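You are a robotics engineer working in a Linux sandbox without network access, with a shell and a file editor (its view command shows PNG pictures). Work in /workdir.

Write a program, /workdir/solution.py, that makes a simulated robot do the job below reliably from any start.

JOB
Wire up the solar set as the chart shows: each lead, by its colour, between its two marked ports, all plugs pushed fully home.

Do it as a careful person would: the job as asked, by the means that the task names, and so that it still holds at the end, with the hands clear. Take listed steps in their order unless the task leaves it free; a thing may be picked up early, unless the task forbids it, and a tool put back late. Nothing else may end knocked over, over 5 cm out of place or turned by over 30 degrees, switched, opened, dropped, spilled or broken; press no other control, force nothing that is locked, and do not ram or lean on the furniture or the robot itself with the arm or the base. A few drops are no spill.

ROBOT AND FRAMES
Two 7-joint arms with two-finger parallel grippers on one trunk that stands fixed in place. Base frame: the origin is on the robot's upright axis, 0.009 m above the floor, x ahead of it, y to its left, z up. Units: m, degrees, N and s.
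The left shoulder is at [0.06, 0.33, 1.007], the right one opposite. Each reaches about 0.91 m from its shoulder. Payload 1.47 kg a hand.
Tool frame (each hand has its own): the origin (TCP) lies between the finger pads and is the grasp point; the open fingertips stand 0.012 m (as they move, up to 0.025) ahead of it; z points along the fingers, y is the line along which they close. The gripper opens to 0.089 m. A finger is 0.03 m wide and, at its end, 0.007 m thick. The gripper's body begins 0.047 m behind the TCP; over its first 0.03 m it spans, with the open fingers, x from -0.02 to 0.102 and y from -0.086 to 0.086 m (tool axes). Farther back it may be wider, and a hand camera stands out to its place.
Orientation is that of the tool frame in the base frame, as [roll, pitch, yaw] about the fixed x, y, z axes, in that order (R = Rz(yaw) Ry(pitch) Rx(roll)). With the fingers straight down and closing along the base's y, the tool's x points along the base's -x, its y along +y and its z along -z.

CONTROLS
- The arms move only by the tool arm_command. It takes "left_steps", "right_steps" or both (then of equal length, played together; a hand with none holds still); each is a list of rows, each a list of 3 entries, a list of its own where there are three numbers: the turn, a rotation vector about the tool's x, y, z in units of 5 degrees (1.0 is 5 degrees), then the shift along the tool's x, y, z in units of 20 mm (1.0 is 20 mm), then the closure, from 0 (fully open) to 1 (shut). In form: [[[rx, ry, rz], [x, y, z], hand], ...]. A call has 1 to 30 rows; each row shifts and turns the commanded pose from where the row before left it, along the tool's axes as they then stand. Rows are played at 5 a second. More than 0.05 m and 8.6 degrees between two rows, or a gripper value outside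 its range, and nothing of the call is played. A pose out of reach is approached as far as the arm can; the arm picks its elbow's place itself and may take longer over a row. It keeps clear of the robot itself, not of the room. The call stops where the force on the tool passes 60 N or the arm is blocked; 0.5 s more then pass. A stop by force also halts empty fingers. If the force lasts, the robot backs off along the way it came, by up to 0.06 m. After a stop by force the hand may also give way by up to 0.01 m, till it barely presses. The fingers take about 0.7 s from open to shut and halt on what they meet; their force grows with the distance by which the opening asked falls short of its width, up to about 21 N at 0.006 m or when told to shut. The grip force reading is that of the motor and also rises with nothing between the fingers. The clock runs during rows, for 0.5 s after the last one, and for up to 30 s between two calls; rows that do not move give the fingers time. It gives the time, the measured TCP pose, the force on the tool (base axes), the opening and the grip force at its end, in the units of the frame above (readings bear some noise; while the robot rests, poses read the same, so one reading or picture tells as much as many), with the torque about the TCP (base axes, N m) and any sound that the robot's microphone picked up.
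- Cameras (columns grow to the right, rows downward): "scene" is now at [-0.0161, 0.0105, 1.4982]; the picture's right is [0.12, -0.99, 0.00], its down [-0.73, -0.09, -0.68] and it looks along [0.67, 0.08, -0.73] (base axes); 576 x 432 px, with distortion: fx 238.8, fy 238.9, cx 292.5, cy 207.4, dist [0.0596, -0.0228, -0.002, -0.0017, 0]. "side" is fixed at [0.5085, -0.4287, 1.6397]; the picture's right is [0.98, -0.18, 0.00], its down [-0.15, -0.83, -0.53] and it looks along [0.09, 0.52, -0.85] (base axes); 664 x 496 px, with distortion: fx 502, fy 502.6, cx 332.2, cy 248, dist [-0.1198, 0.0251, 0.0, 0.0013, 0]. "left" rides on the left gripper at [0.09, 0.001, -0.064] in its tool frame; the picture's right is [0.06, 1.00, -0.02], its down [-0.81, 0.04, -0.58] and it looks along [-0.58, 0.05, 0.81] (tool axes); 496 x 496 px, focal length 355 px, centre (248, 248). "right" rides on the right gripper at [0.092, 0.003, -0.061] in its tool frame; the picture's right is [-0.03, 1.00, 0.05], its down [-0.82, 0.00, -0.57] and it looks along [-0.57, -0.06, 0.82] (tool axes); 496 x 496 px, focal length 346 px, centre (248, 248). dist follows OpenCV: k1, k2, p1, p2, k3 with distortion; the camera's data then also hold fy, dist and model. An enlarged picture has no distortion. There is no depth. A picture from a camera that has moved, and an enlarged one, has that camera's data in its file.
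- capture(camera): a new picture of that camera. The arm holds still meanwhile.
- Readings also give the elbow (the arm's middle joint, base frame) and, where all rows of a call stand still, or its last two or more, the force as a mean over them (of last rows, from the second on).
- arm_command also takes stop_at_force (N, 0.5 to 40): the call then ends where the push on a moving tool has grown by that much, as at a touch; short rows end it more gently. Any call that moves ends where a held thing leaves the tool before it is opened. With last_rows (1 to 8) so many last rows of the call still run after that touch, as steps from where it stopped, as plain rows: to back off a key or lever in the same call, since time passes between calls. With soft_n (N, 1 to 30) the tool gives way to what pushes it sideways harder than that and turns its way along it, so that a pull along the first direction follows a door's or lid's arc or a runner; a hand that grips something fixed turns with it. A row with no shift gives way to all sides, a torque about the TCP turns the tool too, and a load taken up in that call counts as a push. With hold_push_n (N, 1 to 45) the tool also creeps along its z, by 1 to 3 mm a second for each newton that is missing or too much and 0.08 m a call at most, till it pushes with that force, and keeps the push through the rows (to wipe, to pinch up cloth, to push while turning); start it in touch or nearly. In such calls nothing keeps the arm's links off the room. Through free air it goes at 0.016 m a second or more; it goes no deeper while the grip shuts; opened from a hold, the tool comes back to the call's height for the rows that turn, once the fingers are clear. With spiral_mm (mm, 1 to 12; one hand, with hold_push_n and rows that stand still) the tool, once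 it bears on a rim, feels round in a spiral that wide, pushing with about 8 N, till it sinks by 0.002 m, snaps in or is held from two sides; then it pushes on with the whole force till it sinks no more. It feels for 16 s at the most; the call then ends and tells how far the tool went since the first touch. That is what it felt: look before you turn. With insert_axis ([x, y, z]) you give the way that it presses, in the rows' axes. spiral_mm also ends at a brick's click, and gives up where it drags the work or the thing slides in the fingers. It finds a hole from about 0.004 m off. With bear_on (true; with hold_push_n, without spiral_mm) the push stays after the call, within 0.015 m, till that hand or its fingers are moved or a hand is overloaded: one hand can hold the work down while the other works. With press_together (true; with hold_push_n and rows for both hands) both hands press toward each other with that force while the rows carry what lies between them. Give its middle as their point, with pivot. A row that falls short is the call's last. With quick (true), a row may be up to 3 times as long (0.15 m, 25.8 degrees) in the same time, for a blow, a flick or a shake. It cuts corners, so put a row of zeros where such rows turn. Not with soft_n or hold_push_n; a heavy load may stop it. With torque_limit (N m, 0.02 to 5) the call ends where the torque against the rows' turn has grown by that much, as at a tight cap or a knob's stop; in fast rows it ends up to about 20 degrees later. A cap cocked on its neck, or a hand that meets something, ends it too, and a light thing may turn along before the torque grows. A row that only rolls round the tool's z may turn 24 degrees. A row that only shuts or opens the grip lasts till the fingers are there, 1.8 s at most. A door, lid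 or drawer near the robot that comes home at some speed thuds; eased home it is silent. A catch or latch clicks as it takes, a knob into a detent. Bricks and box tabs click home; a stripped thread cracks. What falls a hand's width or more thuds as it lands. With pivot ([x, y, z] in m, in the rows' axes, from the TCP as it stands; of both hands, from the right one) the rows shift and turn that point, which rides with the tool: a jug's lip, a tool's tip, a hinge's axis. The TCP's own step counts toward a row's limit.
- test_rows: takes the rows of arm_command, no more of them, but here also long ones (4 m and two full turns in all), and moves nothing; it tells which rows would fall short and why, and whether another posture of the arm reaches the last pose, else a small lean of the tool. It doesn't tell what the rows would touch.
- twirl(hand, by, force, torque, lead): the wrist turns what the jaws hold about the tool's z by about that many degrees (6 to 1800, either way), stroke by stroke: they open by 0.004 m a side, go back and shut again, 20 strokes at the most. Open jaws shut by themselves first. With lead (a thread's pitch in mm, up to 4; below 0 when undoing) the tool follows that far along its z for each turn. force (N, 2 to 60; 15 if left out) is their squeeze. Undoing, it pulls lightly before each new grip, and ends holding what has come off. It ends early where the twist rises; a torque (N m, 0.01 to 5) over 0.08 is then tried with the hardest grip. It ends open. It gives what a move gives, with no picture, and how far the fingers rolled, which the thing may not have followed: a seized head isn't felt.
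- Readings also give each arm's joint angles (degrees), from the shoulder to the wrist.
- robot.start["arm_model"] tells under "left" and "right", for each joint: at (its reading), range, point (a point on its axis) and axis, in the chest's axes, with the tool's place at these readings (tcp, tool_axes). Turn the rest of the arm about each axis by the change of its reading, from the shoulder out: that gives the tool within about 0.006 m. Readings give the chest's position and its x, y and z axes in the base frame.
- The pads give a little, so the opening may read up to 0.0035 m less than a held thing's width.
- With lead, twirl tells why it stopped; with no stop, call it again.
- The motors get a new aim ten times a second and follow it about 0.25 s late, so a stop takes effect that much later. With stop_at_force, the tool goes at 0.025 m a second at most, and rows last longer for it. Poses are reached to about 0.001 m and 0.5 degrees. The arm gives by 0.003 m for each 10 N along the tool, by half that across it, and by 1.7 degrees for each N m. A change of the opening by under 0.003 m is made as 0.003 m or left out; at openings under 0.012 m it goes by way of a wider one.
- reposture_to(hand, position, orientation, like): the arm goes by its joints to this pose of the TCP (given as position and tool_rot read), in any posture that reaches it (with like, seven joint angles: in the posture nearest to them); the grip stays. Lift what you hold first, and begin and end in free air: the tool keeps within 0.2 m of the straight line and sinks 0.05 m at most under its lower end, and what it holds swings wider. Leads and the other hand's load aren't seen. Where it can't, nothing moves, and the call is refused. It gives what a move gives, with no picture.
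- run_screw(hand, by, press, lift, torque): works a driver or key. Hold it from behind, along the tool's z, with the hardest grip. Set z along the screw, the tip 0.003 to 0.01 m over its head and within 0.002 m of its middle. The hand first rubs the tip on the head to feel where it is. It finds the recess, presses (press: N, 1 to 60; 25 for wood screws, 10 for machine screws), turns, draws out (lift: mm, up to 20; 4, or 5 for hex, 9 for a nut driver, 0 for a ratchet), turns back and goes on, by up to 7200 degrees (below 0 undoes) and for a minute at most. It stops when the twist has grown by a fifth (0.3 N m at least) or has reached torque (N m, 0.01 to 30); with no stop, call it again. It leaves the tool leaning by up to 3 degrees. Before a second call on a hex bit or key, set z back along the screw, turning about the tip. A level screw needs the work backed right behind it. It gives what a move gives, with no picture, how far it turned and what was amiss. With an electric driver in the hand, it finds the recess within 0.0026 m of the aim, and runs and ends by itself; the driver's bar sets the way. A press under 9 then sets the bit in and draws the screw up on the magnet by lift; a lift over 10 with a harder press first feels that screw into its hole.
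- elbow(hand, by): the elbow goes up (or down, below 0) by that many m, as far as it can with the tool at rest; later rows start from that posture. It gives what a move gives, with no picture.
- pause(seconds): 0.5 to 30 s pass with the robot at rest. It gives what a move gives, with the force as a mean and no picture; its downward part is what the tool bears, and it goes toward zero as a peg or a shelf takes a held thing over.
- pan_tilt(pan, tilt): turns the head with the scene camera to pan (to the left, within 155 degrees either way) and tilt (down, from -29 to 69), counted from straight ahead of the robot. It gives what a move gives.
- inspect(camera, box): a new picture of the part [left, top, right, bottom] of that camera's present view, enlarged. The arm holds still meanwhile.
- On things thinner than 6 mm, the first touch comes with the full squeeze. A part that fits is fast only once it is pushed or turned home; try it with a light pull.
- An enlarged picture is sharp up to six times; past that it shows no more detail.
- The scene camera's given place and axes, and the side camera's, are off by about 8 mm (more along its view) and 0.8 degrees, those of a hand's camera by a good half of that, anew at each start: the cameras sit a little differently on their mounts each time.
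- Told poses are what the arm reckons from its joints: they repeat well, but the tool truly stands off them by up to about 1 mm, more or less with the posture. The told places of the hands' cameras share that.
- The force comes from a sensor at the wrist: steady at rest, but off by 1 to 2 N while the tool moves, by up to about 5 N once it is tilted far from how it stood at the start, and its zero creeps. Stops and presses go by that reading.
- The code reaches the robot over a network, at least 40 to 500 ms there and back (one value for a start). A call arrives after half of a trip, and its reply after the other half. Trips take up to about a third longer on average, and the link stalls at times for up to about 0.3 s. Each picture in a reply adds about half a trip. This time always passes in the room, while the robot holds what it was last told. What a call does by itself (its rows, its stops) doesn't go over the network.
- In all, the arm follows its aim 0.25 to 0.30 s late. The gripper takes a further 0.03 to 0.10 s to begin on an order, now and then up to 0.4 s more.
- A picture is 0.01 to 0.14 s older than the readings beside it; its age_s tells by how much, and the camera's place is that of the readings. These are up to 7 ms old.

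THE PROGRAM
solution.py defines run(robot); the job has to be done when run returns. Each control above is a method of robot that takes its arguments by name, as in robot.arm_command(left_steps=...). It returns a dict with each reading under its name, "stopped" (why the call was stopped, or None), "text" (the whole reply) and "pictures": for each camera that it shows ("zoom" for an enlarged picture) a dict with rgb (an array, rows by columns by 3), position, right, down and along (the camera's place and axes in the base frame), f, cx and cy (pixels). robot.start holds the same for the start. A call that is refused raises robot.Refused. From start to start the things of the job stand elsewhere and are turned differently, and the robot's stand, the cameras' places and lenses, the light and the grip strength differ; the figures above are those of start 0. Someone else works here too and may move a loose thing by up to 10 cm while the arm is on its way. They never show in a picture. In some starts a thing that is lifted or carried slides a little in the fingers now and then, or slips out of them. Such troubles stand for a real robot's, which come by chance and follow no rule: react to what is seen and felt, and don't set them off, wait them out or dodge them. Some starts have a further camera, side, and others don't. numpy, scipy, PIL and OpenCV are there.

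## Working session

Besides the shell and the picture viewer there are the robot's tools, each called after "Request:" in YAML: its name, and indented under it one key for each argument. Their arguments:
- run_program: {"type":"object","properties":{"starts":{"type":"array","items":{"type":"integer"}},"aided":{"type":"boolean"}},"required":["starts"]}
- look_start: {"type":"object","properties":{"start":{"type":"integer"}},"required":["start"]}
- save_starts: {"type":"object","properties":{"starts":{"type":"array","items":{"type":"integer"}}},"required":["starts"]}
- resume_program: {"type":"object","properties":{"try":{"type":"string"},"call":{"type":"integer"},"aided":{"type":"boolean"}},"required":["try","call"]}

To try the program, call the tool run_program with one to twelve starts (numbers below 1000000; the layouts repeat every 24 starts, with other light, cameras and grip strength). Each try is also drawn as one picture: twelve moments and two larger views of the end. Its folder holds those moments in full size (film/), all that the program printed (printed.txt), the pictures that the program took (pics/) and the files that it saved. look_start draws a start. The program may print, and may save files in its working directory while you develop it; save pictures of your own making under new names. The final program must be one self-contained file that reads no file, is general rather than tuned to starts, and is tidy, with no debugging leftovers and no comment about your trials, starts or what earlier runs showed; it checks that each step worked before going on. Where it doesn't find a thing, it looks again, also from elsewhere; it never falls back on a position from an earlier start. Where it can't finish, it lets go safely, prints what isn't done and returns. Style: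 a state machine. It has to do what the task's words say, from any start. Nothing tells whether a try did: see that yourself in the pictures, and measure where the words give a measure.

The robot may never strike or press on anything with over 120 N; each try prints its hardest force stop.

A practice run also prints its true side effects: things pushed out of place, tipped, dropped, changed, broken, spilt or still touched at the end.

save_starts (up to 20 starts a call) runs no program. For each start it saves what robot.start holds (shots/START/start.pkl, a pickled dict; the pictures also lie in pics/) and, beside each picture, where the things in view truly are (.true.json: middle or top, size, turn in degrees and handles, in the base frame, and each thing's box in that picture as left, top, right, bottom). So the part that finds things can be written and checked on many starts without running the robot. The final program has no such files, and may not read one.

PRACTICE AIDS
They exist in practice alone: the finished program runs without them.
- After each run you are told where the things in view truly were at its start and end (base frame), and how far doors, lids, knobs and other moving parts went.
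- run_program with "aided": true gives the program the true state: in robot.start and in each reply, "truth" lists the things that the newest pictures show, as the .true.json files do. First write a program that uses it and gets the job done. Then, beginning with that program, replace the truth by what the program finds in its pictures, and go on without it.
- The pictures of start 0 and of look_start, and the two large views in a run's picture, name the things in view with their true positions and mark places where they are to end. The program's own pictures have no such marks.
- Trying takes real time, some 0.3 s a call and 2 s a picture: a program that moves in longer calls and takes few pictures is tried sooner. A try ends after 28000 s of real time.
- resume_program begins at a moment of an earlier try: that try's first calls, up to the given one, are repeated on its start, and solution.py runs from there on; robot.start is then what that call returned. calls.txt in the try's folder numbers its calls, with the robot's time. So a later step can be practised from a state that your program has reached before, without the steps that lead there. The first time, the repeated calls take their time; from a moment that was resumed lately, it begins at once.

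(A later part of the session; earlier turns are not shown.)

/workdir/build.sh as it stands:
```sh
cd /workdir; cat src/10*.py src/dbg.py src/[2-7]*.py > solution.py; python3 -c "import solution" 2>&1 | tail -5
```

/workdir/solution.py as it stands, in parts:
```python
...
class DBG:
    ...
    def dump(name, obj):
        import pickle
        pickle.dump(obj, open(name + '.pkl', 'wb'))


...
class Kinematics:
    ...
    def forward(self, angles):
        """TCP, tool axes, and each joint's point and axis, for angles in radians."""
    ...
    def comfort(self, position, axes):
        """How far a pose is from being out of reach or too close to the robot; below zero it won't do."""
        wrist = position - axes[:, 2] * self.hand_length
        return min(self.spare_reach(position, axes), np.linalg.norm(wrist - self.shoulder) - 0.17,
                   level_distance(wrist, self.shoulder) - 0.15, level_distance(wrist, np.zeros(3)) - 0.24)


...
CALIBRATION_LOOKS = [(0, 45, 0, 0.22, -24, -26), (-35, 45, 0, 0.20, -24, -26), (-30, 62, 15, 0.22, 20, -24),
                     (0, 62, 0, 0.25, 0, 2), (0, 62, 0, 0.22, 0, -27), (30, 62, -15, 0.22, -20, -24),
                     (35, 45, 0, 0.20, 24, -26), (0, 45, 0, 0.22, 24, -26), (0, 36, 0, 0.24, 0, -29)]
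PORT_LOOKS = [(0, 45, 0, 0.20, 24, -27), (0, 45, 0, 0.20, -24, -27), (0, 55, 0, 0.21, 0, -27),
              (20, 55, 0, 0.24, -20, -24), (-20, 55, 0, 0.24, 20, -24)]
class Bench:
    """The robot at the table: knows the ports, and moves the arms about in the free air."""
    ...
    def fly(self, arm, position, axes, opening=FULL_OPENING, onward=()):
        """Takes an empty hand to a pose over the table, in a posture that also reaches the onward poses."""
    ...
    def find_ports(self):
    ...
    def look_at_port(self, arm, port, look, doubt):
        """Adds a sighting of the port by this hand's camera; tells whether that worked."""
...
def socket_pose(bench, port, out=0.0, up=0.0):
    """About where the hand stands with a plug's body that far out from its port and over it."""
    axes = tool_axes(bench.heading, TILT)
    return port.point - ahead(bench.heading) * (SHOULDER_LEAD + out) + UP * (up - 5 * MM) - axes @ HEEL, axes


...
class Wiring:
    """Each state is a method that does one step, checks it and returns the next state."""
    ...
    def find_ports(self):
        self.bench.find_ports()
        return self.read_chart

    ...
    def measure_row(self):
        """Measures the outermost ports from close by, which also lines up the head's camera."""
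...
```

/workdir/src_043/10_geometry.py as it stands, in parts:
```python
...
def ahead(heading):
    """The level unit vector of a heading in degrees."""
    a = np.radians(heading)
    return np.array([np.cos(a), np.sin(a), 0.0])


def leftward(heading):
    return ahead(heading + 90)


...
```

```bash
cd /workdir && sed -n 400,770p src/70*
```

```text
            DBG.near(self, view, near)  # DBG
            if near:
                return view, near[0]
        raise Setback(f'the {plug.colour} plug is no longer where it was seen')

    def let_go(self, arm, opening):
        """Opens the fingers and draws them up from among the cords, yielding to any that clings to them."""
        bench = self.bench
        arm.set_opening(opening)
        start, axes = arm.aim, arm.aim_axes
        for attempt in range(8):
            low = start + (UP - axes[:, 2] * (3 if attempt else 1)) * 0.015
            if bench.clearance(low, axes, opening) < min(bench.clearance(start, axes, opening), 3 * MM):
                low = start + UP * 0.025
            high = at_height(low - ahead(bench.heading) * 0.01 * (not attempt), max(low[2], bench.table + 0.14))
            if arm.follow([(low, axes), (high, axes)], stop_at_force=8 + 2 * attempt):
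                return
            self.slacken(arm)
            arm.set_opening((0.012, 0.035)[attempt % 2])
            start = at_height(arm.aim, start[2])

    def slacken(self, arm):
        """Goes a little way with the pull of a taut cord, or else toward the devices, where the cords are fast."""
        goal = arm.aim + unit(at_height(arm.force, 0) + 2 * ahead(self.bench.heading)) * 0.025
        if self.bench.clearance(goal, arm.aim_axes, 0.035) > 5 * MM:
            arm.move(goal, stop_at_force=15)

    # ------------------------------------------------------------ plugging in

    def measure_port(self):
        arm, port, partner = self.errand.arm, self.errand.port, self.partner(self.errand.port)
        if port.missed_by.count(arm) > 1:
            self.bench.sightings[arm].clear()
        self.bench.measure(arm, port)
        if partner.kind != port.kind and not partner.filled:    # the plug may turn out to be the one for that port
            with contextlib.suppress(Setback):
                self.bench.measure(arm, partner)
        return self.take_plug

    def carrying_way(self, grip, port):
        """From a grip up, out from the devices and over the other plugs to a stand before the port."""
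        stand = socket_pose(self.bench, port, 0.04, 0.02)
        start = grip.position - ahead(heading_of(grip.axes[:, 0])) * DRAW_BACK * grip.crossed
        lifted = at_height(start, stand[0][2])
        clear = lifted - ahead(self.bench.heading) * max(0.085 - self.bench.out_of(lifted), 0)
        return [(start + UP * HEEL_GAP, grip.axes), (lifted, grip.axes), (clear, grip.axes), stand]

    def take_plug(self):
        bench, errand, arm = self.bench, self.errand, self.errand.arm
        view, plug = self.look_at_plug(errand.grip.axes)
        errand.plug = plug
        grip = plug_grip(bench, view, arm, plug, errand.port)
        if not grip or grip.crowd > CROWDED:
            DBG.log('crowd', grip and grip.crowd)  # DBG
            if grip:
                self.crowded.add(errand.port)
                errand.port.attempts -= 1
                DBG.log('SETBACK no room')  # DBG
                return self.survey
            self.failures.append(errand)
            raise Setback(f'the {arm.name} hand cannot get at the {plug.colour} plug')
        errand.grip = grip
        way = self.carrying_way(grip, errand.port)
        table = self.lower_onto(grip, way + [socket_pose(bench, errand.port, -0.015)],
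                                (2.2 if len(bench.touches) > 1 else 4.5) * MM)
        error = self.seat_in_fingers(table)
        if grip.crossed:
            self.draw_back()
            if not (errand.port.springy or self.view.sheet.read(self.view.hanging, plug.middle)[0] > 0.5):
                errand.port.springy = True
                arm.set_opening(grip.opening)       # a plug that lay on a cord sinks level
                error = self.seat_in_fingers(table)
                errand.port.springy = False
        DBG.log('width', arm.width, plug.width, plug.length, plug.score, arm.force, grip.cost, grip.crowd, grip.crossed)  # DBG
        DBG.inhand(self, 'shut')  # DBG
        self.check_hold(error)
        bench.touches.append(table)
        bench.update_row()
        return self.carry_plug

    def draw_back(self):
        """Slides the plug between the fingers back from under another lead, or off it."""
        grip, arm = self.errand.grip, self.errand.arm
        goal = arm.aim - ahead(heading_of(grip.axes[:, 0])) * DRAW_BACK
        arm.move(arm.aim + UP * 1.5 * MM)
        if not arm.move(goal + UP * 1.5 * MM, stop_at_force=8):
            raise Setback(f'the {self.errand.port.colour} plug is caught')
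        arm.move(goal)

    def seat_in_fingers(self, table):
        """Grips the plug on the table, anew if need be; gives how much too far it sticks out of the fingers.

        If it wedges askew, the hand turns to it; where there is no room for that, a finger nudges it round."""
        errand, arm, opening = self.errand, self.errand.arm, self.errand.grip.opening
        error = self.shut_on_plug(table)
        for _ in range(3):
            if abs(error) < 2 * MM and not errand.askew:
                break
            heading, skew = heading_of(arm.aim_axes[:, 0]), errand.skew * errand.askew
            heel = arm.aim + arm.aim_axes @ HEEL + ahead(heading) * error
            for turn, nudge in ((skew, 0), (0, -1.3 * MM * skew), (0, 0)):
                axes = tool_axes(heading + turn, TILT)
                pose = heel + leftward(heading) * nudge - axes @ HEEL, axes
                if self.bench.clearance(*pose, opening) > 3 * MM and arm.kinematics.comfort(*pose) > 0:
                    break
            arm.set_opening(opening)
            arm.move(*pose, stride=2 * MM, twist=3.0, stop_at_force=10)
            error = self.shut_on_plug(table)
        return error

    def shut_on_plug(self, table):
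        """Shuts the fingers on the plug on the table; gives how much too far it sticks out of them."""
        errand, arm, partner = self.errand, self.errand.arm, self.partner(self.errand.port)
        arm.set_opening(0)
        if plug_kind(partner.colour, arm.width) != errand.port.kind and not partner.filled:
            errand.port = partner if arm in partner.as_seen_by else errand.port
        self.check_width()
        shoulder = arm.position + arm.axes @ HEEL + ahead(heading_of(arm.axes[:, 2])) * SHOULDER_LEAD
        height = max(PLUG_SIZES[errand.port.kind][1], (arm.width - MM) * (errand.port.kind == 'round'))
        errand.shoulder = arm.axes.T @ (at_height(shoulder, table + height / 2) - arm.position)
        return self.sight_shoulder()

    def sight_shoulder(self):
        """Looks by how much the held plug sticks out of the fingers farther than it should."""
        errand, arm = self.errand, self.errand.arm
        heading, guess = heading_of(arm.axes[:, 2]), arm.position + arm.axes @ errand.shoulder
        view = arm.camera.enlarge_about(guess, 0.025)
        guess = arm.position + arm.axes @ errand.shoulder
        shoulder, errand.skew = held_shoulder(view, errand.port.colour, arm.width, guess, heading)
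        errand.shoulder = arm.axes.T @ (shoulder - arm.position)
        DBG.log('hold', (shoulder - guess) @ ahead(heading) * 1000, arm.width, errand.shoulder[1] * -1000, errand.skew)  # DBG
        return (arm.axes @ (errand.shoulder - HEEL)) @ ahead(heading) - SHOULDER_LEAD

    def check_width(self):
        port, width = self.errand.port, self.errand.arm.width
        cornerwise = 1.45 if port.kind == 'round' else 1.22
        most = cornerwise if self.errand.grip.crowd < 5 else 1.15
        if not 0.85 < width / PLUG_SIZES[port.kind][0] < most or plug_kind(port.colour, width) != port.kind:
            DBG.log('bad width', width)  # DBG
            raise Setback(f'the fingers are not shut on the {port.colour} plug alone')

    def check_hold(self, error=None):
        """The fingers have to hold the right plug alone, and it has to stand clear of their toes."""
        self.check_width()
        if not -3 * MM < (self.sight_shoulder() if error is None else error) < 4 * MM or self.errand.askew:
            raise Setback(f'the {self.errand.port.colour} plug does not sit well in the fingers')

    def carry_plug(self):
        errand, arm = self.errand, self.errand.arm
        arm.move(arm.aim + UP * 4 * MM)
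        if not arm.follow(self.carrying_way(errand.grip, errand.port)[1:], stop_at_force=8):
            self.slacken(arm)
            raise Setback(f'the {errand.port.colour} plug did not come along')
        DBG.inhand(self, 'carried')  # DBG
        self.check_hold()
        return self.line_up

    def line_up(self):
        """Looks at the port from where the held plug was looked at, so that the camera's errors cancel."""
        errand, arm, heading = self.errand, self.errand.arm, self.bench.heading
        errand.socket = errand.port.as_seen_by[arm]
        view = arm.camera.enlarge_about(errand.socket, 0.025)
        pixel = sight_port(view, errand.port, errand.socket, heading, 5 * MM)
        if pixel is not None:
            aside = (view.on_plane(pixel, errand.socket, ahead(heading)) - errand.socket) @ leftward(heading)
            DBG.log('aside', errand.port.kind, aside * 1000, (view.on_plane(pixel, errand.socket, ahead(heading)) - errand.socket)[2] * 1000, errand.shoulder[1] * -1000)  # DBG
            errand.socket = errand.socket + leftward(heading) * aside * (abs(aside) < 4 * MM)
        else: DBG.log('aside', errand.port.kind, 'none')  # DBG
        arm.aim, arm.aim_axes = arm.position, arm.axes
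        return self.push_plug

    def push_plug(self):
        """Pushes the held plug home; where its tip meets the rim, it tries again a little higher or lower."""
        bench, errand, arm, port = self.bench, self.errand, self.errand.arm, self.errand.port
        inward, axes, tip = ahead(bench.heading), tool_axes(bench.heading, TILT), PLUG_SIZES[port.kind][2]

        def gap(position):
            return (errand.socket - position - axes @ errand.shoulder) @ inward

        def enough(force, gain):
            depth = tip - gap(arm.position)
            if depth < 2.3 * MM and gain < 0.4 * MM:
                return force > most_on_rim * (0.6 if depth < 0.2 * MM else 1)
            return force > (25 if depth > tip + 3 * MM else HARDEST_PUSH)       # that deep, the toes meet the face

        for left, up, most_on_rim in AIMS[len(port.missed_by) % len(AIMS)]:
            before = (errand.socket - axes @ errand.shoulder - inward * (tip + 3 * MM)
                      + (leftward(bench.heading) * left + UP * up) * MM)
            slack = arm.aim - arm.position
            way = [(at_height(before - inward * 3 * MM + slack, arm.aim[2]), axes), (before + slack, axes)]
            errand.missed = True
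            if not arm.follow(way, 0.006):
                break
            arm.settle(before, 0.3 * MM)
            DBG.begin(port, gap, before)  # DBG
            reached = arm.push(inward, enough)
            DBG.log('pushed', gap(reached) * 1000, arm.heard)  # DBG
            if not arm.heard_snap() and gap(reached) < tip - 3.5 * MM and self.sight_shoulder() < -tip:
                break       # the plug has given way in the fingers
            if arm.heard_snap() or gap(reached) < tip - 3.5 * MM:
                port.filled, port.plugged_by, port.plug_length = True, arm, errand.plug.length
                errand.missed = port.snapped = False
                self.crowded.clear()
                self.let_go(arm, arm.width + 0.01)
                DBG.inhand(self, 'left')  # DBG
                return self.check_plug
            arm.move(before - inward * 6 * MM, stride=2 * MM)
            self.check_hold()
        raise Setback(f'the {port.colour} plug did not go into {port}')

    # ------------------------------------------------------------ seeing that the plugs are home

    def next_check(self):
        self.errand = None
        if not self.to_check:
            return self.survey
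        port = self.to_check.pop()
        port.plugged_by.heard.clear()
        self.errand = Errand(port, Grip(port.plugged_by, *socket_pose(self.bench, port), 0.026))
        return self.check_plug

    def check_plug(self):
        """Looks from above how far the plug in a port stands off the device's face."""
        bench, errand, arm, port = self.bench, self.errand, self.errand.arm, self.errand.port
        self.checked.add(port)
        snapped = arm.heard_snap()
        port.home = port.home or snapped
        rear = Plug(port.colour, port.as_seen_by[arm] - ahead(bench.heading) * port.plug_length, bench.heading)
        view = bench.look_down(arm, port.colour, rear.middle, tool_axes(bench.heading, TILT))
        DBG.near(self, view, [])  # DBG
        body = view.area([port.colour], rear.middle, rear.heading, range(-2, 14), range(-4, 5))
        gap = view.body_end(rear, -1, -3 * MM, 8 * MM)
        unmoved, errand.gap = errand.presses and abs(gap - errand.gap) < MM, gap
        port.filled = snapped and body > 60 or not bench.shows_empty(arm, port)
        DBG.log('gap', port, port.filled, body, gap * 1000, snapped)  # DBG
        seen = port.filled and (body > 60 or port.colour == 'black')
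        if snapped or errand.presses:
            errand.snapped |= snapped
            port.snapped |= snapped
            latched = errand.snapped or port.snapped and errand.presses > 1
            port.home = seen and latched and gap < (4 if errand.snapped and unmoved else 2.5 if snapped else 1.2) * MM
            port.plug_length += gap * port.home
        else:
            port.home = port.home and seen and gap < (1.2 if any(a.heard_pop for a in bench.arms) else 2.5) * MM
        bench.update_row()
        if port.home or not port.filled:
            return self.next_check
        return self.press_plug if errand.presses < 3 else self.pull_plug

    def reach_around(self, position, axes):
        """Brings the open fingers down around a plug that is in its port, and shuts them."""
        arm, port = self.errand.arm, self.errand.port
        if not (self.bench.fly(arm, position + UP * 0.03, axes, 0.026, [(position, axes)])
                and arm.move(position, stop_at_force=5)):
            raise Setback(f'the fingers cannot get at the plug in {port}')
        arm.settle(position)
        arm.set_opening(0)
        DBG.log('boot', arm.width, arm.force)  # DBG
        if arm.width < 2 * MM:
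            port.filled = port.home = False
            raise Setback(f'there is no plug in {port}')

    def press_plug(self):
        """Pushes a plug farther in: first by its body, which also rights it, then with the toes behind its body."""
        errand, arm, port = self.errand, self.errand.arm, self.errand.port
        inward, axes = ahead(self.bench.heading), tool_axes(self.bench.heading, TILT)
        shoulder = port.as_seen_by[arm] - inward * errand.gap
        if errand.presses:
            start = shoulder - inward * (port.plug_length + 2.5 * MM) - axes @ TOE
        else:
            start = shoulder - inward * (SHOULDER_LEAD + 2 * MM) - UP * 0.012 - axes @ HEEL
        self.reach_around(start, axes)
        DBG.begin(port, lambda p: errand.gap + (start - p) @ inward)  # DBG
        if arm.width > CORD_WIDTH:
            travel = errand.gap + (6 if errand.presses else 3) * MM
            arm.push(inward, lambda force, gain: force > HARDEST_PUSH or (arm.position - start) @ inward > travel)
        DBG.log('pressed', (arm.position - start) * 1000, arm.heard)  # DBG
        self.let_go(arm, 0.026)
        errand.presses += 1
        return self.check_plug

    def pull_plug(self):
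        """Takes hold of a plug that will not go home, to lay it down and begin afresh."""
        port = self.errand.port
        if port.attempts < MOST_ATTEMPTS:
            self.reach_around(*socket_pose(self.bench, port, self.errand.gap))
            port.filled = False
            self.bench.update_row()
        raise Setback(f'the {port.colour} plug does not go home in {port}')

    # ------------------------------------------------------------ setbacks and the end

    def lay_down(self, errand):
        """Puts what the fingers hold on the table; from the height of the ports, on a free spot close by."""
        bench, arm = self.bench, errand.arm
        heel, axes = arm.aim + arm.aim_axes @ HEEL, arm.aim_axes
        if heel[2] > bench.table + 0.025:
            heading = heading_of(axes[:, 0])
            spots = [bench.spot(bench.left_of(heel) + left, out)
                     for left in (0, 0.03, -0.03, 0.06, -0.06) for out in (0.06, 0.09, 0.12)]
            spot = min(spots, key=lambda spot: 8 * level_distance(spot, heel) + resting_cost(
                bench, self.view, Plug(errand.port.colour, spot + ahead(heading) * 0.012, heading), errand.port))
            arm.move(arm.aim - ahead(bench.heading) * max(0.06 - bench.out_of(heel), 0), stop_at_force=30)
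            high = max(arm.aim[2], bench.table + 0.085)
            arm.follow([(at_height(arm.aim, high), axes), (at_height(spot - axes @ HEEL, high), axes)], stop_at_force=8)
        arm.move(at_height(arm.aim, bench.table - (axes @ HEEL)[2] + 2 * MM), stop_at_force=5)

    def spread_lead(self, errand):
        """Carries a plug away from its lead's fast end, since it is a tight loop that twists a plug onto its edge."""
        bench, arm, partner = self.bench, errand.arm, self.partner(errand.port)
        side = np.sign(bench.left_of(errand.port.point) - bench.left_of(partner.point))
        heel = bench.spot(bench.left_of(errand.port.point) + side * self.dice.uniform(0.05, 0.09), 0.125, 0.02)
        axes = tool_axes(bench.heading + side * self.dice.uniform(70, 110), TILT)
        way = [(arm.aim + UP * 0.02, arm.aim_axes), (heel - axes @ HEEL, axes)]
        if partner.filled and min(bench.clearance(*pose, 0.025) for pose in arm.rows(way, 0.02, 10)[1]) > 0:
            DBG.log('spread')  # DBG
            if arm.can_follow(way) and not arm.follow(way, stop_at_force=5):
                self.slacken(arm)
            self.lay_down(errand)

    def tip_over(self, errand):
        """Rolls the hand about a flat plug that it holds on edge, so that the plug will fall onto its face."""
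        bench, arm = self.bench, errand.arm
        pivot, poses = arm.aim + arm.aim_axes @ HEEL, []
        for angle in self.dice.permutation([55, -55]):
            roll = Rotation.from_rotvec(ahead(heading_of(arm.aim_axes[:, 0])) * angle, degrees=True).as_matrix()
            position, axes = pivot + roll @ (arm.aim - pivot), roll @ arm.aim_axes
            position[2] = bench.table + 3 * MM - (hand_outline(0.025) @ axes[2]).min()
            poses.append((position, axes))
        for position, axes in poses:
            way = [(at_height(arm.aim, position[2] + 0.025), arm.aim_axes), (position + UP * 0.012, axes), (position, axes)]
            if bench.clearance(position, axes, 0.025) > 5 * MM and bench.wrist_passes(arm, way) and arm.can_follow(way):
                DBG.log('tip over', position)  # DBG
                arm.follow(way, stop_at_force=8)
                return

    def recover(self):
        """Lays down whatever the hand holds and takes the hand away."""
        errand, arm = self.errand, self.errand.arm
        self.errand = None
        if errand.hold is not None:
            self.failures.append(errand)
        if errand.missed:
            errand.port.missed_by.append(arm)
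        if arm.closure == 1 and arm.width > MM:
            self.lay_down(errand)
            if errand.plug and errand.port.kind != 'round' and 7.5 * MM < arm.width < 10.8 * MM:
                self.spread_lead(errand)
                self.tip_over(errand)
        if arm.aim[2] < self.bench.table + 0.1:
            self.let_go(arm, max(arm.width + 0.01 * (arm.closure == 1), 0.02))
        return self.next_check

    def finish(self):
        for port in self.bench.ports:
            if not port.home:
                print(f'Not done: the {port.colour} lead is not home in {port}.')
        for arm in self.bench.arms:
            self.bench.park(arm)
        DBG.end(self)  # DBG


def run(robot):
    Wiring(robot).run()
```

```bash
cd /workdir && sh build.sh && cat >> solution.py <<'E'


def run(robot):
    import pickle
    w = Wiring(robot); b = w.bench
    rec = []
    old = Bench.look_at_port
    def look(self, arm, port, lk, doubt):
        ok = old(self, arm, port, lk, doubt)
        if ok:
            p, v, px = self.sightings[arm][-1]
            rec.append(dict(arm=arm.name, port=b.ports.index(p), O=v.told_origin, A=v.told_axes, X=(px - v.centre) / v.focal,
                            q=arm.angles, pos=arm.position, axes=arm.axes, look=lk, t=DBG.t))
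        return ok
    Bench.look_at_port = look
    w.find_ports(); w.measure_row()
    for arm in b.arms:
        if not b.sightings[arm]: continue
        ports = [p for p in b.ports if arm.kinematics.comfort(*socket_pose(b, p)) > 0.02]
        for p in ports:
            for lk in PORT_LOOKS[:3] + ([CALIBRATION_LOOKS[1], CALIBRATION_LOOKS[5]] if p in (ports[0], ports[-1]) else []):
                b.look_at_port(arm, p, lk, 0.014)
            if b.fly(arm, *socket_pose(b, p, 0.04, 0.02), 0.012):
                rec.append(dict(arm=arm.name, port=b.ports.index(p), q=arm.angles, pos=arm.position, axes=arm.axes, look='stand'))
    kin = {a.name: a.kinematics.__dict__ for a in b.arms}
    pickle.dump(dict(rec=rec, kin=kin, ports=[p.point for p in b.ports], heading=b.heading), open('cal.pkl', 'wb'))
E
cat src/60* | head -80
```

```text
# ---------------------------------------------------------------- planning grips

SHOULDER_LEAD = 24.5 * MM   # of a held plug's body ahead of the heel, so that the toe stays off the face
HEEL_GAP = 0.5 * MM         # between the heel and the table while the fingers shut
DRAW_BACK = 0.035           # by which a plug is drawn out from under, or off, another lead
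SPARE_LENGTH = 0.2          # by which a lead is longer than the way between its ports
CROWDED = 25                # square mm of other leads under the fingers that rule out a grip


@dataclass(eq=False)
class Grip:
    arm: Arm
    position: np.ndarray    # of the TCP with the fingers on the table
    axes: np.ndarray
    opening: float
    cost: float = 0.0
    crowd: float = 0.0      # square mm of other leads under the fingers
    crossed: bool = False   # another lead passes over or under the plug's front
    raised: bool = False    # the fingers are to shut above the cords that lie beside a plug


def socket_pose(bench, port, out=0.0, up=0.0):
    """About where the hand stands with a plug's body that far out from its port and over it."""
    axes = tool_axes(bench.heading, TILT)
    return port.point - ahead(bench.heading) * (SHOULDER_LEAD + out) + UP * (up - 5 * MM) - axes @ HEEL, axes


def plug_pose(bench, plug, skew=0.0):
    """The hand's pose to take a plug from behind; the pads turn a plug that lies askew to them."""
    axes = tool_axes(plug.heading + skew, TILT)
    heel = plug.point(plug.length / 2 - SHOULDER_LEAD) + leftward(plug.heading) * -4 * MM * np.radians(skew)
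    return at_height(heel, bench.table) - axes @ HEEL, axes


def plug_grip(bench, view, arm, plug, port):
    """The best grip with which this arm can take a plug straight to its port, or None."""
    others, width = other_colours(plug.colour), PLUG_SIZES[port.kind][0]
    if plug.colour == 'black':
        width = float(np.clip(plug.width, width, 17 * MM))
    area = functools.partial(view.area, point=plug.middle, heading=plug.heading, alongs=range(-20, -3))
    crossed = area(others, alongs=range(-3, 30), lefts=range(-11, 12)) > 8
    draws = [np.zeros(3), -ahead(plug.heading) * DRAW_BACK][:1 + crossed]
    if min(bench.table_margin(plug.point(-0.01) + draw) for draw in draws) < 2 * MM:
        return None
    beside = int((width + view.smear(plug.middle, leftward(plug.heading), 12 * MM)) / 2 / MM) + 3
    grips = []
    for skew, play in itertools.product((0, 10, -10, 20, -20), (11 * MM, 6.5 * MM)):
        position, axes = plug_pose(bench, plug, skew)
        opening = width + play + 0.25 * MM * abs(skew)
        poses = [(position + draw, axes) for draw in draws]
        comfort = min(arm.kinematics.comfort(*pose) for pose in poses + [socket_pose(bench, port, -0.015)])
        if comfort > 0 and min(bench.clearance(*pose, opening) for pose in poses) > 3 * MM:
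            half = int(opening / 2 / MM) + 8
            crowd = area(others, lefts=range(-half, half + 1)) + sum(
                area([plug.colour], lefts=side) for side in (range(beside, half), range(1 - half, 1 - beside)))
            wedging = abs(skew) / (5 if port.kind == 'usb_a' else 15)
            cost = wedging + (play < 10 * MM) * 0.5 + min(crowd / 20, 3) + crossed + max(0.08 - comfort, 0) * 25
            grips.append(Grip(arm, position, axes, opening, cost, crowd, crossed))
    return min(grips, key=lambda grip: grip.cost, default=None)


def drag_grip(bench, view, arms, colour, point, heading, thickness):
    """The best grip on a lead where it passes a point in this heading, or None.

    Close to the devices the hand only fits in askew; the heels then turn the lead as they shut."""
    if bench.table_margin(point) < 5 * MM:
        return None
    leans, on_plug = [(20, 0), (0, 0), (40, 0), (40, 20), (55, 20)], thickness > 2 * CORD_WIDTH
    if not on_plug:
        leans += [(45, 35), (45, 45), (55, 45), (55, 55)]
    grips = []
    for turn, side, (tilt, skew) in itertools.product((0, 180), (1, -1), leans):
        way, opening = heading + turn + side * skew, thickness + (13 + skew / 8) * MM
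        axes = tool_axes(way, tilt)
        position = at_height(point - axes @ (HEEL if tilt else (HEEL + TOE) / 2), bench.table - (axes @ HEEL)[2])
        if (side < 0 and skew == 0) or bench.clearance(position, axes, opening) < 3 * MM:
            continue
        half = int(opening / 2 / MM) + 9
```

Request:
run_program:
  starts: [81,74,51,49,68,79]
  aided: true

```text
start 81: the program ran to its end; ended at 383 s after 388 calls; force stops 0; side effects: none; picture: runs/044_start81/film.png
truly, at the start (base frame, m): yellow lead middle [0.707, 0.274, 0.74]; yellow plug middle [0.704, 0.412, 0.742], turned 26.0 degrees; yellow plug middle [0.682, 0.133, 0.742], turned 177.0 degrees; red lead middle [0.616, 0.285, 0.74]; red plug middle [0.666, 0.42, 0.742], turned -22.0 degrees; red plug middle [0.59, 0.144, 0.742], turned 179.0 degrees; blue lead middle [0.56, 0.054, 0.739]; blue plug middle [0.542, 0.325, 0.742], turned -20.0 degrees; blue plug middle [0.563, -0.222, 0.742], turned 174.0 degrees; green lead middle [0.613, -0.205, 0.739]; green plug middle [0.647, -0.009, 0.742], turned -14.0 degrees; green plug middle [0.626, -0.401, 0.742], turned -165.0 degrees; black lead middle [0.691, -0.083, 0.739]; black plug middle [0.653, 0.06, 0.741], turned 22.0 degrees; black plug middle [0.689, -0.23, 0.741], turned 166.0 degrees
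truly, at the end (base frame, m): yellow lead middle [0.707, 0.274, 0.74]; yellow plug middle [0.704, 0.412, 0.742], turned 26.0 degrees; yellow plug middle [0.682, 0.133, 0.742], turned 177.0 degrees; red lead middle [0.616, 0.285, 0.74]; red plug middle [0.666, 0.42, 0.742], turned -22.0 degrees; red plug middle [0.59, 0.144, 0.742], turned 179.0 degrees; blue lead middle [0.56, 0.054, 0.739]; blue plug middle [0.542, 0.325, 0.742], turned -20.0 degrees; blue plug middle [0.563, -0.222, 0.742], turned 174.0 degrees; green lead middle [0.613, -0.205, 0.739]; green plug middle [0.647, -0.009, 0.742], turned -14.0 degrees; green plug middle [0.626, -0.401, 0.742], turned -165.0 degrees; black lead middle [0.691, -0.083, 0.739]; black plug middle [0.653, 0.06, 0.741], turned 22.0 degrees; black plug middle [0.689, -0.23, 0.741], turned 166.0 degrees; red thumb nut middle [0.74, -0.726, 0.746], turned 55.0 degrees

start 74: the program ran to its end; ended at 351 s after 364 calls; force stops 0; side effects: none; picture: runs/044_start74/film.png
truly, at the start (base frame, m): yellow lead middle [0.559, 0.538, 0.737]; yellow plug middle [0.504, 0.668, 0.74], turned 12.0 degrees; yellow plug middle [0.642, 0.426, 0.74], turned -168.0 degrees; red lead middle [0.562, 0.46, 0.739]; red plug middle [0.606, 0.594, 0.74], turned -28.0 degrees; red plug middle [0.58, 0.323, 0.74], turned -146.0 degrees; blue lead middle [0.554, 0.147, 0.736]; blue plug middle [0.497, 0.399, 0.74], turned -28.0 degrees; blue plug middle [0.607, -0.122, 0.74], turned -172.0 degrees; green lead middle [0.637, 0.0, 0.737]; green plug middle [0.632, 0.195, 0.74], turned 16.0 degrees; green plug middle [0.692, -0.179, 0.74], turned -142.0 degrees; black lead middle [0.638, 0.093, 0.74]; black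 plug middle [0.688, 0.219, 0.738], turned -11.0 degrees; black plug middle [0.688, -0.012, 0.739], turned -120.0 degrees
truly, at the end (base frame, m): yellow lead middle [0.559, 0.538, 0.737]; yellow plug middle [0.504, 0.668, 0.74], turned 12.0 degrees; yellow plug middle [0.642, 0.426, 0.74], turned -168.0 degrees; red lead middle [0.562, 0.46, 0.739]; red plug middle [0.606, 0.594, 0.74], turned -28.0 degrees; red plug middle [0.58, 0.323, 0.74], turned -146.0 degrees; blue lead middle [0.554, 0.147, 0.736]; blue plug middle [0.497, 0.399, 0.74], turned -28.0 degrees; blue plug middle [0.607, -0.122, 0.74], turned -172.0 degrees; green lead middle [0.637, 0.0, 0.737]; green plug middle [0.632, 0.195, 0.74], turned 16.0 degrees; green plug middle [0.692, -0.179, 0.74], turned -142.0 degrees; black lead middle [0.638, 0.093, 0.74]; black plug middle [0.688, 0.219, 0.738], turned -11.0 degrees; black plug middle [0.688, -0.012, 0.739], turned -120.0 degrees; red thumb nut middle [0.831, -0.453, 0.743], turned 14.0 degrees

start 51: the program ran to its end; ended at 205 s after 227 calls; force stops 0; side effects: none; picture: runs/044_start51/film.png
truly, at the start (base frame, m): yellow lead middle [0.662, -0.147, 0.753]; yellow plug middle [0.755, -0.04, 0.756], turned -41.0 degrees; yellow plug middle [0.581, -0.257, 0.756], turned 114.0 degrees; red lead middle [0.677, -0.161, 0.753]; red plug middle [0.77, -0.066, 0.756], turned -60.0 degrees; red plug middle [0.65, -0.296, 0.756], turned 179.0 degrees; blue lead middle [0.452, -0.344, 0.751]; blue plug middle [0.591, -0.158, 0.756], turned -97.0 degrees; blue plug middle [0.287, -0.533, 0.756], turned 111.0 degrees; green lead middle [0.395, -0.524, 0.752]; green plug middle [0.531, -0.381, 0.756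], turned -35.0 degrees; green plug middle [0.238, -0.644, 0.756], turned 127.0 degrees; black lead middle [0.411, -0.554, 0.752]; black plug middle [0.531, -0.467, 0.754], turned -64.0 degrees; black plug middle [0.329, -0.675, 0.754], turned 158.0 degrees
truly, at the end (base frame, m): yellow lead middle [0.662, -0.147, 0.753]; yellow plug middle [0.755, -0.04, 0.756], turned -41.0 degrees; yellow plug middle [0.581, -0.257, 0.756], turned 114.0 degrees; red lead middle [0.677, -0.161, 0.753]; red plug middle [0.77, -0.066, 0.756], turned -60.0 degrees; red plug middle [0.65, -0.296, 0.756], turned 179.0 degrees; blue lead middle [0.452, -0.344, 0.751]; blue plug middle [0.591, -0.158, 0.756], turned -97.0 degrees; blue plug middle [0.287, -0.533, 0.756], turned 111.0 degrees; green lead middle [0.395, -0.524, 0.752]; green plug middle [0.531, -0.381, 0.756], turned -35.0 degrees; green plug middle [0.238, -0.644, 0.756], turned 127.0 degrees; black lead middle [0.411, -0.554, 0.752]; black plug middle [0.531, -0.467, 0.754], turned -64.0 degrees; black plug middle [0.329, -0.675, 0.754], turned 158.0 degrees; red thumb nut middle [0.157, -0.972, 0.759], turned 11.0 degrees

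start 49: the program ran to its end; ended at 331 s after 396 calls; force stops 0; side effects: none; picture: runs/044_start49/film.png
truly, at the start (base frame, m): yellow lead middle [0.609, 0.243, 0.751]; yellow plug middle [0.612, 0.385, 0.754], turned -18.0 degrees; yellow plug middle [0.643, 0.102, 0.754], turned -161.0 degrees; red lead middle [0.667, 0.136, 0.751]; red plug middle [0.716, 0.268, 0.754], turned -32.0 degrees; red plug middle [0.653, -0.002, 0.754], turned -164.0 degrees; blue lead middle [0.624, -0.083, 0.75]; blue plug middle [0.556, 0.194, 0.754], turned 14.0 degrees; blue plug middle [0.69, -0.361, 0.754], turned -167.0 degrees; green lead middle [0.613, -0.205, 0.752]; green plug middle [0.642, -0.012, 0.754], turned 11.0 degrees; green plug middle [0.6, -0.397, 0.754], turned -167.0 degrees; black lead middle [0.621, -0.28, 0.751]; black plug middle [0.665, -0.143, 0.753], turned -27.0 degrees; black plug middle [0.645, -0.417, 0.752], turned -157.0 degrees
truly, at the end (base frame, m): yellow lead middle [0.609, 0.243, 0.751]; yellow plug middle [0.612, 0.385, 0.754], turned -18.0 degrees; yellow plug middle [0.643, 0.102, 0.754], turned -161.0 degrees; red lead middle [0.667, 0.136, 0.751]; red plug middle [0.716, 0.268, 0.754], turned -32.0 degrees; red plug middle [0.653, -0.002, 0.754], turned -164.0 degrees; blue lead middle [0.624, -0.083, 0.75]; blue plug middle [0.556, 0.194, 0.754], turned 14.0 degrees; blue plug middle [0.69, -0.361, 0.754], turned -167.0 degrees; green lead middle [0.613, -0.205, 0.752]; green plug middle [0.642, -0.012, 0.754], turned 11.0 degrees; green plug middle [0.6, -0.397, 0.754], turned -167.0 degrees; black lead middle [0.621, -0.28, 0.751]; black plug middle [0.665, -0.143, 0.753], turned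 -27.0 degrees; black plug middle [0.645, -0.417, 0.752], turned -157.0 degrees; red thumb nut middle [0.71, -0.828, 0.757], turned 1.0 degrees

start 68: the program ran to its end; ended at 383 s after 386 calls; force stops 0; side effects: none; picture: runs/044_start68/film.png
truly, at the start (base frame, m): yellow lead middle [0.577, 0.388, 0.747]; yellow plug middle [0.589, 0.532, 0.75], turned -3.0 degrees; yellow plug middle [0.566, 0.255, 0.75], turned -168.0 degrees; red lead middle [0.618, 0.423, 0.744]; red plug middle [0.656, 0.556, 0.747], turned -16.0 degrees; red plug middle [0.645, 0.287, 0.747], turned -158.0 degrees; blue lead middle [0.621, 0.06, 0.744]; blue plug middle [0.61, 0.34, 0.747], turned 15.0 degrees; blue plug middle [0.703, -0.206, 0.747], turned -150.0 degrees; green lead middle [0.57, -0.02, 0.744]; green plug middle [0.575, 0.175, 0.747], turned -34.0 degrees; green plug middle [0.573, -0.219, 0.747], turned 168.0 degrees; black lead middle [0.681, 0.006, 0.745]; black plug middle [0.634, 0.142, 0.746], turned 52.0 degrees; black plug middle [0.721, -0.137, 0.746], turned -165.0 degrees
truly, at the end (base frame, m): yellow lead middle [0.577, 0.388, 0.747]; yellow plug middle [0.589, 0.532, 0.75], turned -3.0 degrees; yellow plug middle [0.566, 0.255, 0.75], turned -168.0 degrees; red lead middle [0.618, 0.423, 0.744]; red plug middle [0.656, 0.556, 0.747], turned -16.0 degrees; red plug middle [0.645, 0.287, 0.747], turned -158.0 degrees; blue lead middle [0.621, 0.06, 0.744]; blue plug middle [0.61, 0.34, 0.747], turned 15.0 degrees; blue plug middle [0.703, -0.206, 0.747], turned -150.0 degrees; green lead middle [0.57, -0.02, 0.744]; green plug middle [0.575, 0.175, 0.747], turned -34.0 degrees; green plug middle [0.573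, -0.219, 0.747], turned 168.0 degrees; black lead middle [0.681, 0.006, 0.745]; black plug middle [0.634, 0.142, 0.746], turned 52.0 degrees; black plug middle [0.721, -0.137, 0.746], turned -165.0 degrees; red thumb nut middle [0.772, -0.607, 0.751], turned 5.0 degrees

start 79: the program ran to its end; ended at 332 s after 388 calls; force stops 0; side effects: none; picture: runs/044_start79/film.png
truly, at the start (base frame, m): yellow lead middle [0.676, 0.2, 0.749]; yellow plug middle [0.685, 0.335, 0.751], turned -31.0 degrees; yellow plug middle [0.662, 0.072, 0.751], turned 132.0 degrees; red lead middle [0.645, 0.322, 0.748]; red plug middle [0.638, 0.467, 0.751], turned 3.0 degrees; red plug middle [0.652, 0.177, 0.751], turned -177.0 degrees; blue lead middle [0.561, 0.034, 0.748]; blue plug middle [0.613, 0.313, 0.751], turned -16.0 degrees; blue plug middle [0.523, -0.248, 0.751], turned 178.0 degrees; green lead middle [0.613, -0.129, 0.748]; green plug middle [0.636, 0.047, 0.751], turned -60.0 degrees; green plug middle [0.59, -0.325, 0.751], turned 166.0 degrees; black lead middle [0.628, -0.242, 0.75]; black plug middle [0.681, -0.105, 0.75], turned -34.0 degrees; black plug middle [0.626, -0.386, 0.75], turned -171.0 degrees
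truly, at the end (base frame, m): yellow lead middle [0.676, 0.2, 0.749]; yellow plug middle [0.685, 0.335, 0.751], turned -31.0 degrees; yellow plug middle [0.662, 0.072, 0.751], turned 132.0 degrees; red lead middle [0.645, 0.322, 0.748]; red plug middle [0.638, 0.467, 0.751], turned 3.0 degrees; red plug middle [0.652, 0.177, 0.751], turned -177.0 degrees; blue lead middle [0.561, 0.034, 0.748]; blue plug middle [0.613, 0.313, 0.751], turned -16.0 degrees; blue plug middle [0.523, -0.248, 0.751], turned 178.0 degrees; green lead middle [0.613, -0.129, 0.748]; green plug middle [0.636, 0.047, 0.751], turned -60.0 degrees; green plug middle [0.59, -0.325, 0.751], turned 166.0 degrees; black lead middle [0.628, -0.242, 0.75]; black plug middle [0.681, -0.105, 0.75], turned -34.0 degrees; black plug middle [0.626, -0.386, 0.75], turned -171.0 degrees; red thumb nut middle [0.724, -0.75, 0.755], turned 44.0 degrees
```

```bash
cd /workdir && sh build.sh; cat > exp/jfit.py <<'E'
import sys,pickle,numpy as np,glob
sys.path.insert(0,'/workdir')
import solution as S
from scipy.optimize import least_squares
from scipy.spatial.transform import Rotation as R
np.set_printoptions(precision=2,suppress=True,linewidth=220)
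def load(f,arm):
    D=pickle.load(open(f,'rb'))
    k=S.Kinematics.__new__(S.Kinematics); k.__dict__=D['kin'][arm]
    rec=[r for r in D['rec'] if r['arm']==arm]
    for r in rec:
        _,_,r['P'],r['H']=k.forward(r['q'])
    return D,[r for r in rec if r['look']!='stand'],[r for r in rec if r['look']=='stand']
def fit(D,rec,js):
    ids=sorted({r['port'] for r in rec}); G=np.array([D['ports'][i] for i in ids]); I=[ids.index(r['port']) for r in rec]
    O,A,X,P,H=[np.array([r[k] for r in rec]) for k in 'OAXPH']
    def res(p):
        fix=p[:6];dq=p[6:13];W=(G+p[13:].reshape(-1,3))[I]
        W=W-np.einsum('j,njk->nk',dq,np.cross(H,W[:,None]-P))
        cc=np.einsum('ni,nij->nj',W-O,A)-fix[:3]; cc=cc@R.from_rotvec(fix[3:]).as_matrix()
        m=(cc[:,:2]/cc[:,2:]-X)*cc[:,2:]/0.0002
        return np.concatenate([m.ravel(),fix/S.HAND_CAMERA_DOUBT,dq/js,p[13:]/0.05])
    s=least_squares(res,np.zeros(13+G.size),x_scale=1e-3)
    return s.x,s.fun[:2*len(O)].reshape(-1,2)*0.2,dict(zip(ids,G+s.x[13:].reshape(-1,3)))
if __name__=='__main__':
  for f in sorted(glob.glob('/workdir/runs/044*/cal.pkl')):
    for arm in('right','left'):
        D,rec,st=load(f,arm)
        if len(rec)<8: continue
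        for js in(1e-7,0.005):
            x,m,pl=fit(D,rec,js); n=np.linalg.norm(m,axis=1)
            print(f.split('/')[-2],arm,len(rec),'%.2f %.2f'%(n.mean(),n.max()),x[:6]*1000,np.degrees(x[6:13]),np.array([p[2] for p in pl.values()])*1000)
E
python3 exp/jfit.py 2>&1 | tail -30
```

```text
044_start49 right 42 0.43 1.39 [-2.33  3.08 -4.48 10.56  0.78  3.93] [ 0.  0. -0.  0.  0. -0.  0.] [787.3  786.79 786.65 786.82 787.04 787.13 788.35 786.75 785.23]
044_start49 right 42 0.11 0.23 [-0.93  2.52 -4.8   8.27 -4.68  0.69] [ 0.01  0.03  0.01  0.08  0.05 -0.1   0.04] [785.88 785.62 785.44 785.57 785.79 785.86 787.11 785.88 785.76]
044_start49 left 38 0.18 0.44 [ 5.09  4.6   7.3  -1.74 -2.7   9.33] [-0.  0.  0.  0. -0.  0. -0.] [786.36 786.36 786.27 786.3  786.37 786.15 786.19]
044_start49 left 38 0.13 0.24 [ 3.64  4.93  7.18 -1.27  2.22  7.28] [ 0.01 -0.01  0.03  0.04 -0.05  0.04 -0.14] [785.78 785.84 785.82 785.79 785.85 785.63 785.72]
044_start51 right 46 0.24 0.74 [ 0.64 -2.23  3.96  1.33 -1.27 -1.77] [-0.  0. -0. -0. -0.  0.  0.] [788.95 788.56 789.02 788.67 788.64 788.8  788.65 789.58 789.66 789.95]
044_start51 right 46 0.12 0.22 [ 1.26 -1.83  3.47  1.76 -3.75 -1.25] [ 0.    0.05 -0.08  0.01 -0.06  0.09  0.02] [789.4  789.44 789.76 789.47 789.42 789.51 789.28 789.99 789.75 789.66]
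044_start68 right 33 0.44 1.01 [ 3.74  8.01  2.47 -5.32 -4.86  4.05] [ 0. -0.  0.  0. -0. -0.  0.] [781.33 780.71 780.82 783.8  781.41 780.49]
044_start68 right 33 0.11 0.31 [ 2.46  7.46  1.91 -2.43  0.54  5.19] [-0.01 -0.03  0.13  0.05 -0.06 -0.06  0.1 ] [780.85 780.79 780.48 782.91 780.81 780.85]
044_start68 left 44 0.20 0.61 [ 0.28 -1.18  0.23  8.45  1.56 -2.45] [-0. -0.  0. -0. -0. -0.  0.] [781.18 780.83 780.71 780.99 780.87 781.21 780.56 782.58 781.24]
044_start68 left 44 0.14 0.44 [ 0.53 -1.11  0.65  8.46 -0.04 -2.82] [ 0.01 -0.02  0.   -0.03 -0.02  0.    0.05] [780.9  780.72 780.63 780.97 780.9  780.89 780.67 782.79 781.15]
044_start74 right 30 0.45 1.01 [-0.09  0.72  4.33 -0.51 -4.97 -5.37] [-0. -0. -0. -0.  0.  0. -0.] [770.02 770.03 769.68 769.61 770.33]
044_start74 right 30 0.11 0.24 [ 0.5  -0.45  2.82 -5.66 -4.07 -4.29] [ 0.   -0.06 -0.03 -0.02 -0.02  0.15 -0.05] [772.48 772.52 772.6  772.44 772.38]
044_start74 left 44 0.11 0.40 [-2.95  4.79 -8.39  4.92  2.06 -3.43] [-0. -0.  0. -0. -0. -0.  0.] [772.24 772.12 772.54 772.56 772.59 772.36 772.5  772.52 772.17]
044_start74 left 44 0.10 0.31 [-2.54  4.92 -8.15  5.52  0.06 -2.77] [-0.   -0.03  0.02 -0.01 -0.   -0.03  0.1 ] [772.37 772.12 772.54 772.58 772.64 772.44 772.62 772.63 772.42]
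044_start79 right 38 0.47 1.40 [-1.01  5.09 -0.54  1.45 -8.42  0.8 ] [ 0.  0. -0. -0.  0. -0.  0.] [786.59 786.05 785.92 786.1  784.83 785.44 785.59]
044_start79 right 38 0.11 0.21 [-4.35  4.16  0.75 -2.68 -0.42  0.66] [-0.01  0.09  0.07 -0.09  0.12 -0.07 -0.  ] [783.88 783.85 783.69 783.86 782.56 783.97 784.17]
044_start79 left 41 0.17 0.35 [ 0.12 -1.39  4.   14.15 -3.72  9.59] [ 0. -0. -0. -0. -0.  0. -0.] [783.72 783.71 783.4  783.39 783.28 783.53 783.48 782.15]
044_start79 left 41 0.13 0.32 [-0.68 -1.97  3.93 11.55 -1.97  5.31] [ 0.01 -0.04 -0.04 -0.   -0.08  0.01 -0.13] [783.39 783.55 783.33 783.44 783.54 783.74 783.78 782.51]
044_start81 right 38 0.94 2.95 [-0.21  2.9  -3.35 15.63  6.45  2.11] [-0. -0. -0. -0.  0.  0.  0.] [770.02 770.47 770.06 769.39 772.55 770.09 772.04]
044_start81 right 38 0.12 0.25 [ 0.8   1.78 -6.62  8.99  5.03 -3.14] [-0.   -0.02 -0.08 -0.07  0.19  0.24 -0.12] [774.46 774.46 774.41 773.98 776.02 774.31 774.12]
044_start81 left 41 0.14 0.35 [ 3.02  0.86  2.74 -6.06  5.35 -5.77] [-0. -0. -0. -0.  0. -0.  0.] [773.87 773.94 773.69 773.79 773.85 774.05 773.72 775.57]
044_start81 left 41 0.14 0.32 [ 3.06  0.71  2.62 -7.    4.35 -4.7 ] [-0.   -0.02 -0.01  0.    0.   -0.01  0.09] [773.86 773.93 773.7  773.81 773.86 774.08 773.74 775.5 ]
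```

```bash
cd /workdir && cat > exp/jfit2.py <<'E'
from jfit import *
def told(x,p,r): return p-np.einsum('j,jk->k',x[6:13],np.cross(r['H'],p-r['P']))
E={}
for f in sorted(glob.glob('/workdir/runs/044*/cal.pkl')):
    for arm in('right','left'):
        D,rec,st=load(f,arm)
        if len(rec)<8: continue
        X,_,PL=fit(D,rec,0.002)
        B=np.array([S.ahead(D['heading']),S.leftward(D['heading']),S.UP])
        print(f.split('/')[-2],arm,'corr',(B@(told(X,PL[st[0]['port']],st[0])-PL[st[0]['port']]))*1000,end=' ')
        for name,js,n in(('none',1e-7,2),('.001',0.001,2),('.0015',0.0015,2),('.002',0.002,2),('.003',0.003,2),('.002/3',0.002,3)):
            e=[]
            for s in st:
                sub=rec[:11]+[r for r in rec[11:] if r['port']==s['port'] and r['port']!=rec[0]['port']][:n]
                x,m,pl=fit(D,sub,js)
                e.append(B@(told(x,pl[s['port']],s)-told(X,PL[s['port']],s))*1000)
            E.setdefault(name,[]).extend(e)
            if name in('none','.002'): print('|',name,np.abs(e).max(0),end=' ')
        print()
for k,e in E.items(): print(k,np.sqrt(np.mean(np.square(e),0)),np.abs(e).max(0))
E
cd exp; python3 jfit2.py 2>&1 | tail -30
```

```text
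044_start49 right corr [ 0.54 -0.14  1.07] | none [0.88 1.3  1.28] | .002 [0.19 0.13 0.23] 
044_start49 left corr [0.52 0.37 0.72] | none [0.55 0.74 0.42] | .002 [0.1  0.26 0.19] 
044_start51 right corr [-0.86  1.2   0.08] | none [0.47 0.29 1.14] | .002 [0.35 0.19 0.4 ] 
044_start68 right corr [ 0.91 -1.18  0.38] | none [1.1  0.45 1.25] | .002 [0.1  0.14 0.64] 
044_start68 left corr [-0.28 -0.21 -0.42] | none [0.41 0.42 1.07] | .002 [0.37 0.36 0.71] 
044_start74 right corr [-0.55  0.89 -0.98] | none [0.29 1.16 2.4 ] | .002 [0.34 0.1  0.48] 
044_start74 left corr [-0.13 -0.   -0.34] | none [0.19 0.22 0.48] | .002 [0.27 0.26 0.37] 
044_start79 right corr [ 0.53 -1.25  0.62] | none [1.59 2.76 2.37] | .002 [0.2  0.51 1.68] 
044_start79 left corr [ 0.02 -0.4   0.23] | none [0.21 0.77 0.59] | .002 [0.15 0.21 0.54] 
044_start81 right corr [-1.01  1.67 -0.76] | none [1.89 2.18 4.08] | .002 [0.31 0.74 0.38] 
044_start81 left corr [ 0.06 -0.12  0.14] | none [0.13 0.28 0.15] | .002 [0.35 0.48 1.31] 
none [0.46 0.86 1.36] [1.89 2.76 4.08]
.001 [0.23 0.39 0.57] [0.82 1.04 1.6 ]
.0015 [0.19 0.3  0.52] [0.52 0.87 1.7 ]
.002 [0.19 0.26 0.51] [0.37 0.74 1.68]
.003 [0.2  0.24 0.53] [0.42 0.61 1.59]
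.002/3 [0.2  0.26 0.49] [0.5  0.64 1.68]
```

```bash
cd /workdir/exp && cat > jfit3.py <<'E'
from jfit import *
def told(x,p,r): return p-np.einsum('j,jk->k',x[6:13],np.cross(r['H'],p-r['P']))
E={}
for f in sorted(glob.glob('/workdir/runs/044*/cal.pkl')):
    for arm in('right','left'):
        D,rec,st=load(f,arm)
        if len(rec)<8: continue
        X,_,PL=fit(D,rec,0.002)
        B=np.array([S.ahead(D['heading']),S.leftward(D['heading']),S.UP])
        print(f.split('/')[-2],arm,[r['port'] for r in rec[10:14]],end=' ')
        far=max((s['port'] for s in st),key=lambda i:abs(i-rec[0]['port']))
        ends=(st[0]['port'],st[-1]['port'])
        for name,base in(('11',list(range(11))),('13',list(range(13))),('far',list(range(13))+[i for i,r in enumerate(rec) if r['port']==far]),('ends',list(range(13))+[i for i,r in enumerate(rec) if r['port'] in ends])):
            e=[]
            for s in st:
                sub=set(base+[i for i,r in enumerate(rec) if i>10 and r['port']==s['port'] and r['port']!=rec[0]['port']][:2])
                x,m,pl=fit(D,[rec[i] for i in sub],0.002)
                e.append(B@(told(x,pl[s['port']],s)-told(X,PL[s['port']],s))*1000)
            E.setdefault(name,[]).extend(e)
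            print('|',name,np.abs(e).max(0),end=' ')
        print()
for k,e in E.items(): print(k,np.sqrt(np.mean(np.square(e),0)),np.abs(e).max(0))
E
python3 jfit3.py 2>&1 | tail -30
```

```text
044_start49 right [9, 1, 1, 1] | 11 [0.19 0.13 0.23] | 13 [0.19 0.14 0.21] | far [0.06 0.37 0.59] | ends [0.03 0.13 0.2 ] 
044_start49 left [2, 0, 0, 0] | 11 [0.1  0.26 0.19] | 13 [0.08 0.28 0.29] | far [0.07 0.21 0.1 ] | ends [0.13 0.34 0.22] 
044_start51 right [1, 9, 9, 0] | 11 [0.35 0.19 0.4 ] | 13 [0.35 0.24 0.63] | far [0.11 0.13 0.56] | ends [0.09 0.13 0.43] 
044_start68 right [9, 4, 4, 4] | 11 [0.1  0.14 0.64] | 13 [0.1  0.22 0.26] | far [0.05 0.17 0.13] | ends [0.04 0.09 0.13] 
044_start68 left [5, 0, 0, 0] | 11 [0.37 0.36 0.71] | 13 [0.32 0.36 0.62] | far [0.15 0.15 0.39] | ends [0.09 0.11 0.17] 
044_start74 right [9, 5, 5, 5] | 11 [0.34 0.1  0.48] | 13 [0.34 0.1  0.5 ] | far [0.05 0.12 0.24] | ends [0.08 0.17 0.31] 
044_start74 left [7, 0, 0, 0] | 11 [0.27 0.26 0.37] | 13 [0.18 0.19 0.37] | far [0.09 0.26 0.15] | ends [0.05 0.07 0.07] 
044_start79 right [8, 9, 9, 3] | 11 [0.2  0.51 1.68] | 13 [0.19 0.51 1.63] | far [0.04 0.31 0.24] | ends [0.11 0.11 0.37] 
044_start79 left [4, 0, 0, 0] | 11 [0.15 0.21 0.54] | 13 [0.14 0.22 0.55] | far [0.13 0.14 0.24] | ends [0.11 0.15 0.19] 
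044_start81 right [7, 9, 9, 3] | 11 [0.31 0.74 0.38] | 13 [0.33 0.7  0.39] | far [0.15 0.23 0.32] | ends [0.1  0.05 0.23] 
044_start81 left [4, 0, 0, 0] | 11 [0.35 0.48 1.31] | 13 [0.22 0.46 0.87] | far [0.2  0.23 0.24] | ends [0.01 0.11 0.17] 
11 [0.19 0.26 0.51] [0.37 0.74 1.68]
13 [0.16 0.26 0.44] [0.35 0.7  1.63]
far [0.07 0.16 0.22] [0.2  0.37 0.59]
ends [0.06 0.09 0.15] [0.13 0.34 0.43]
```

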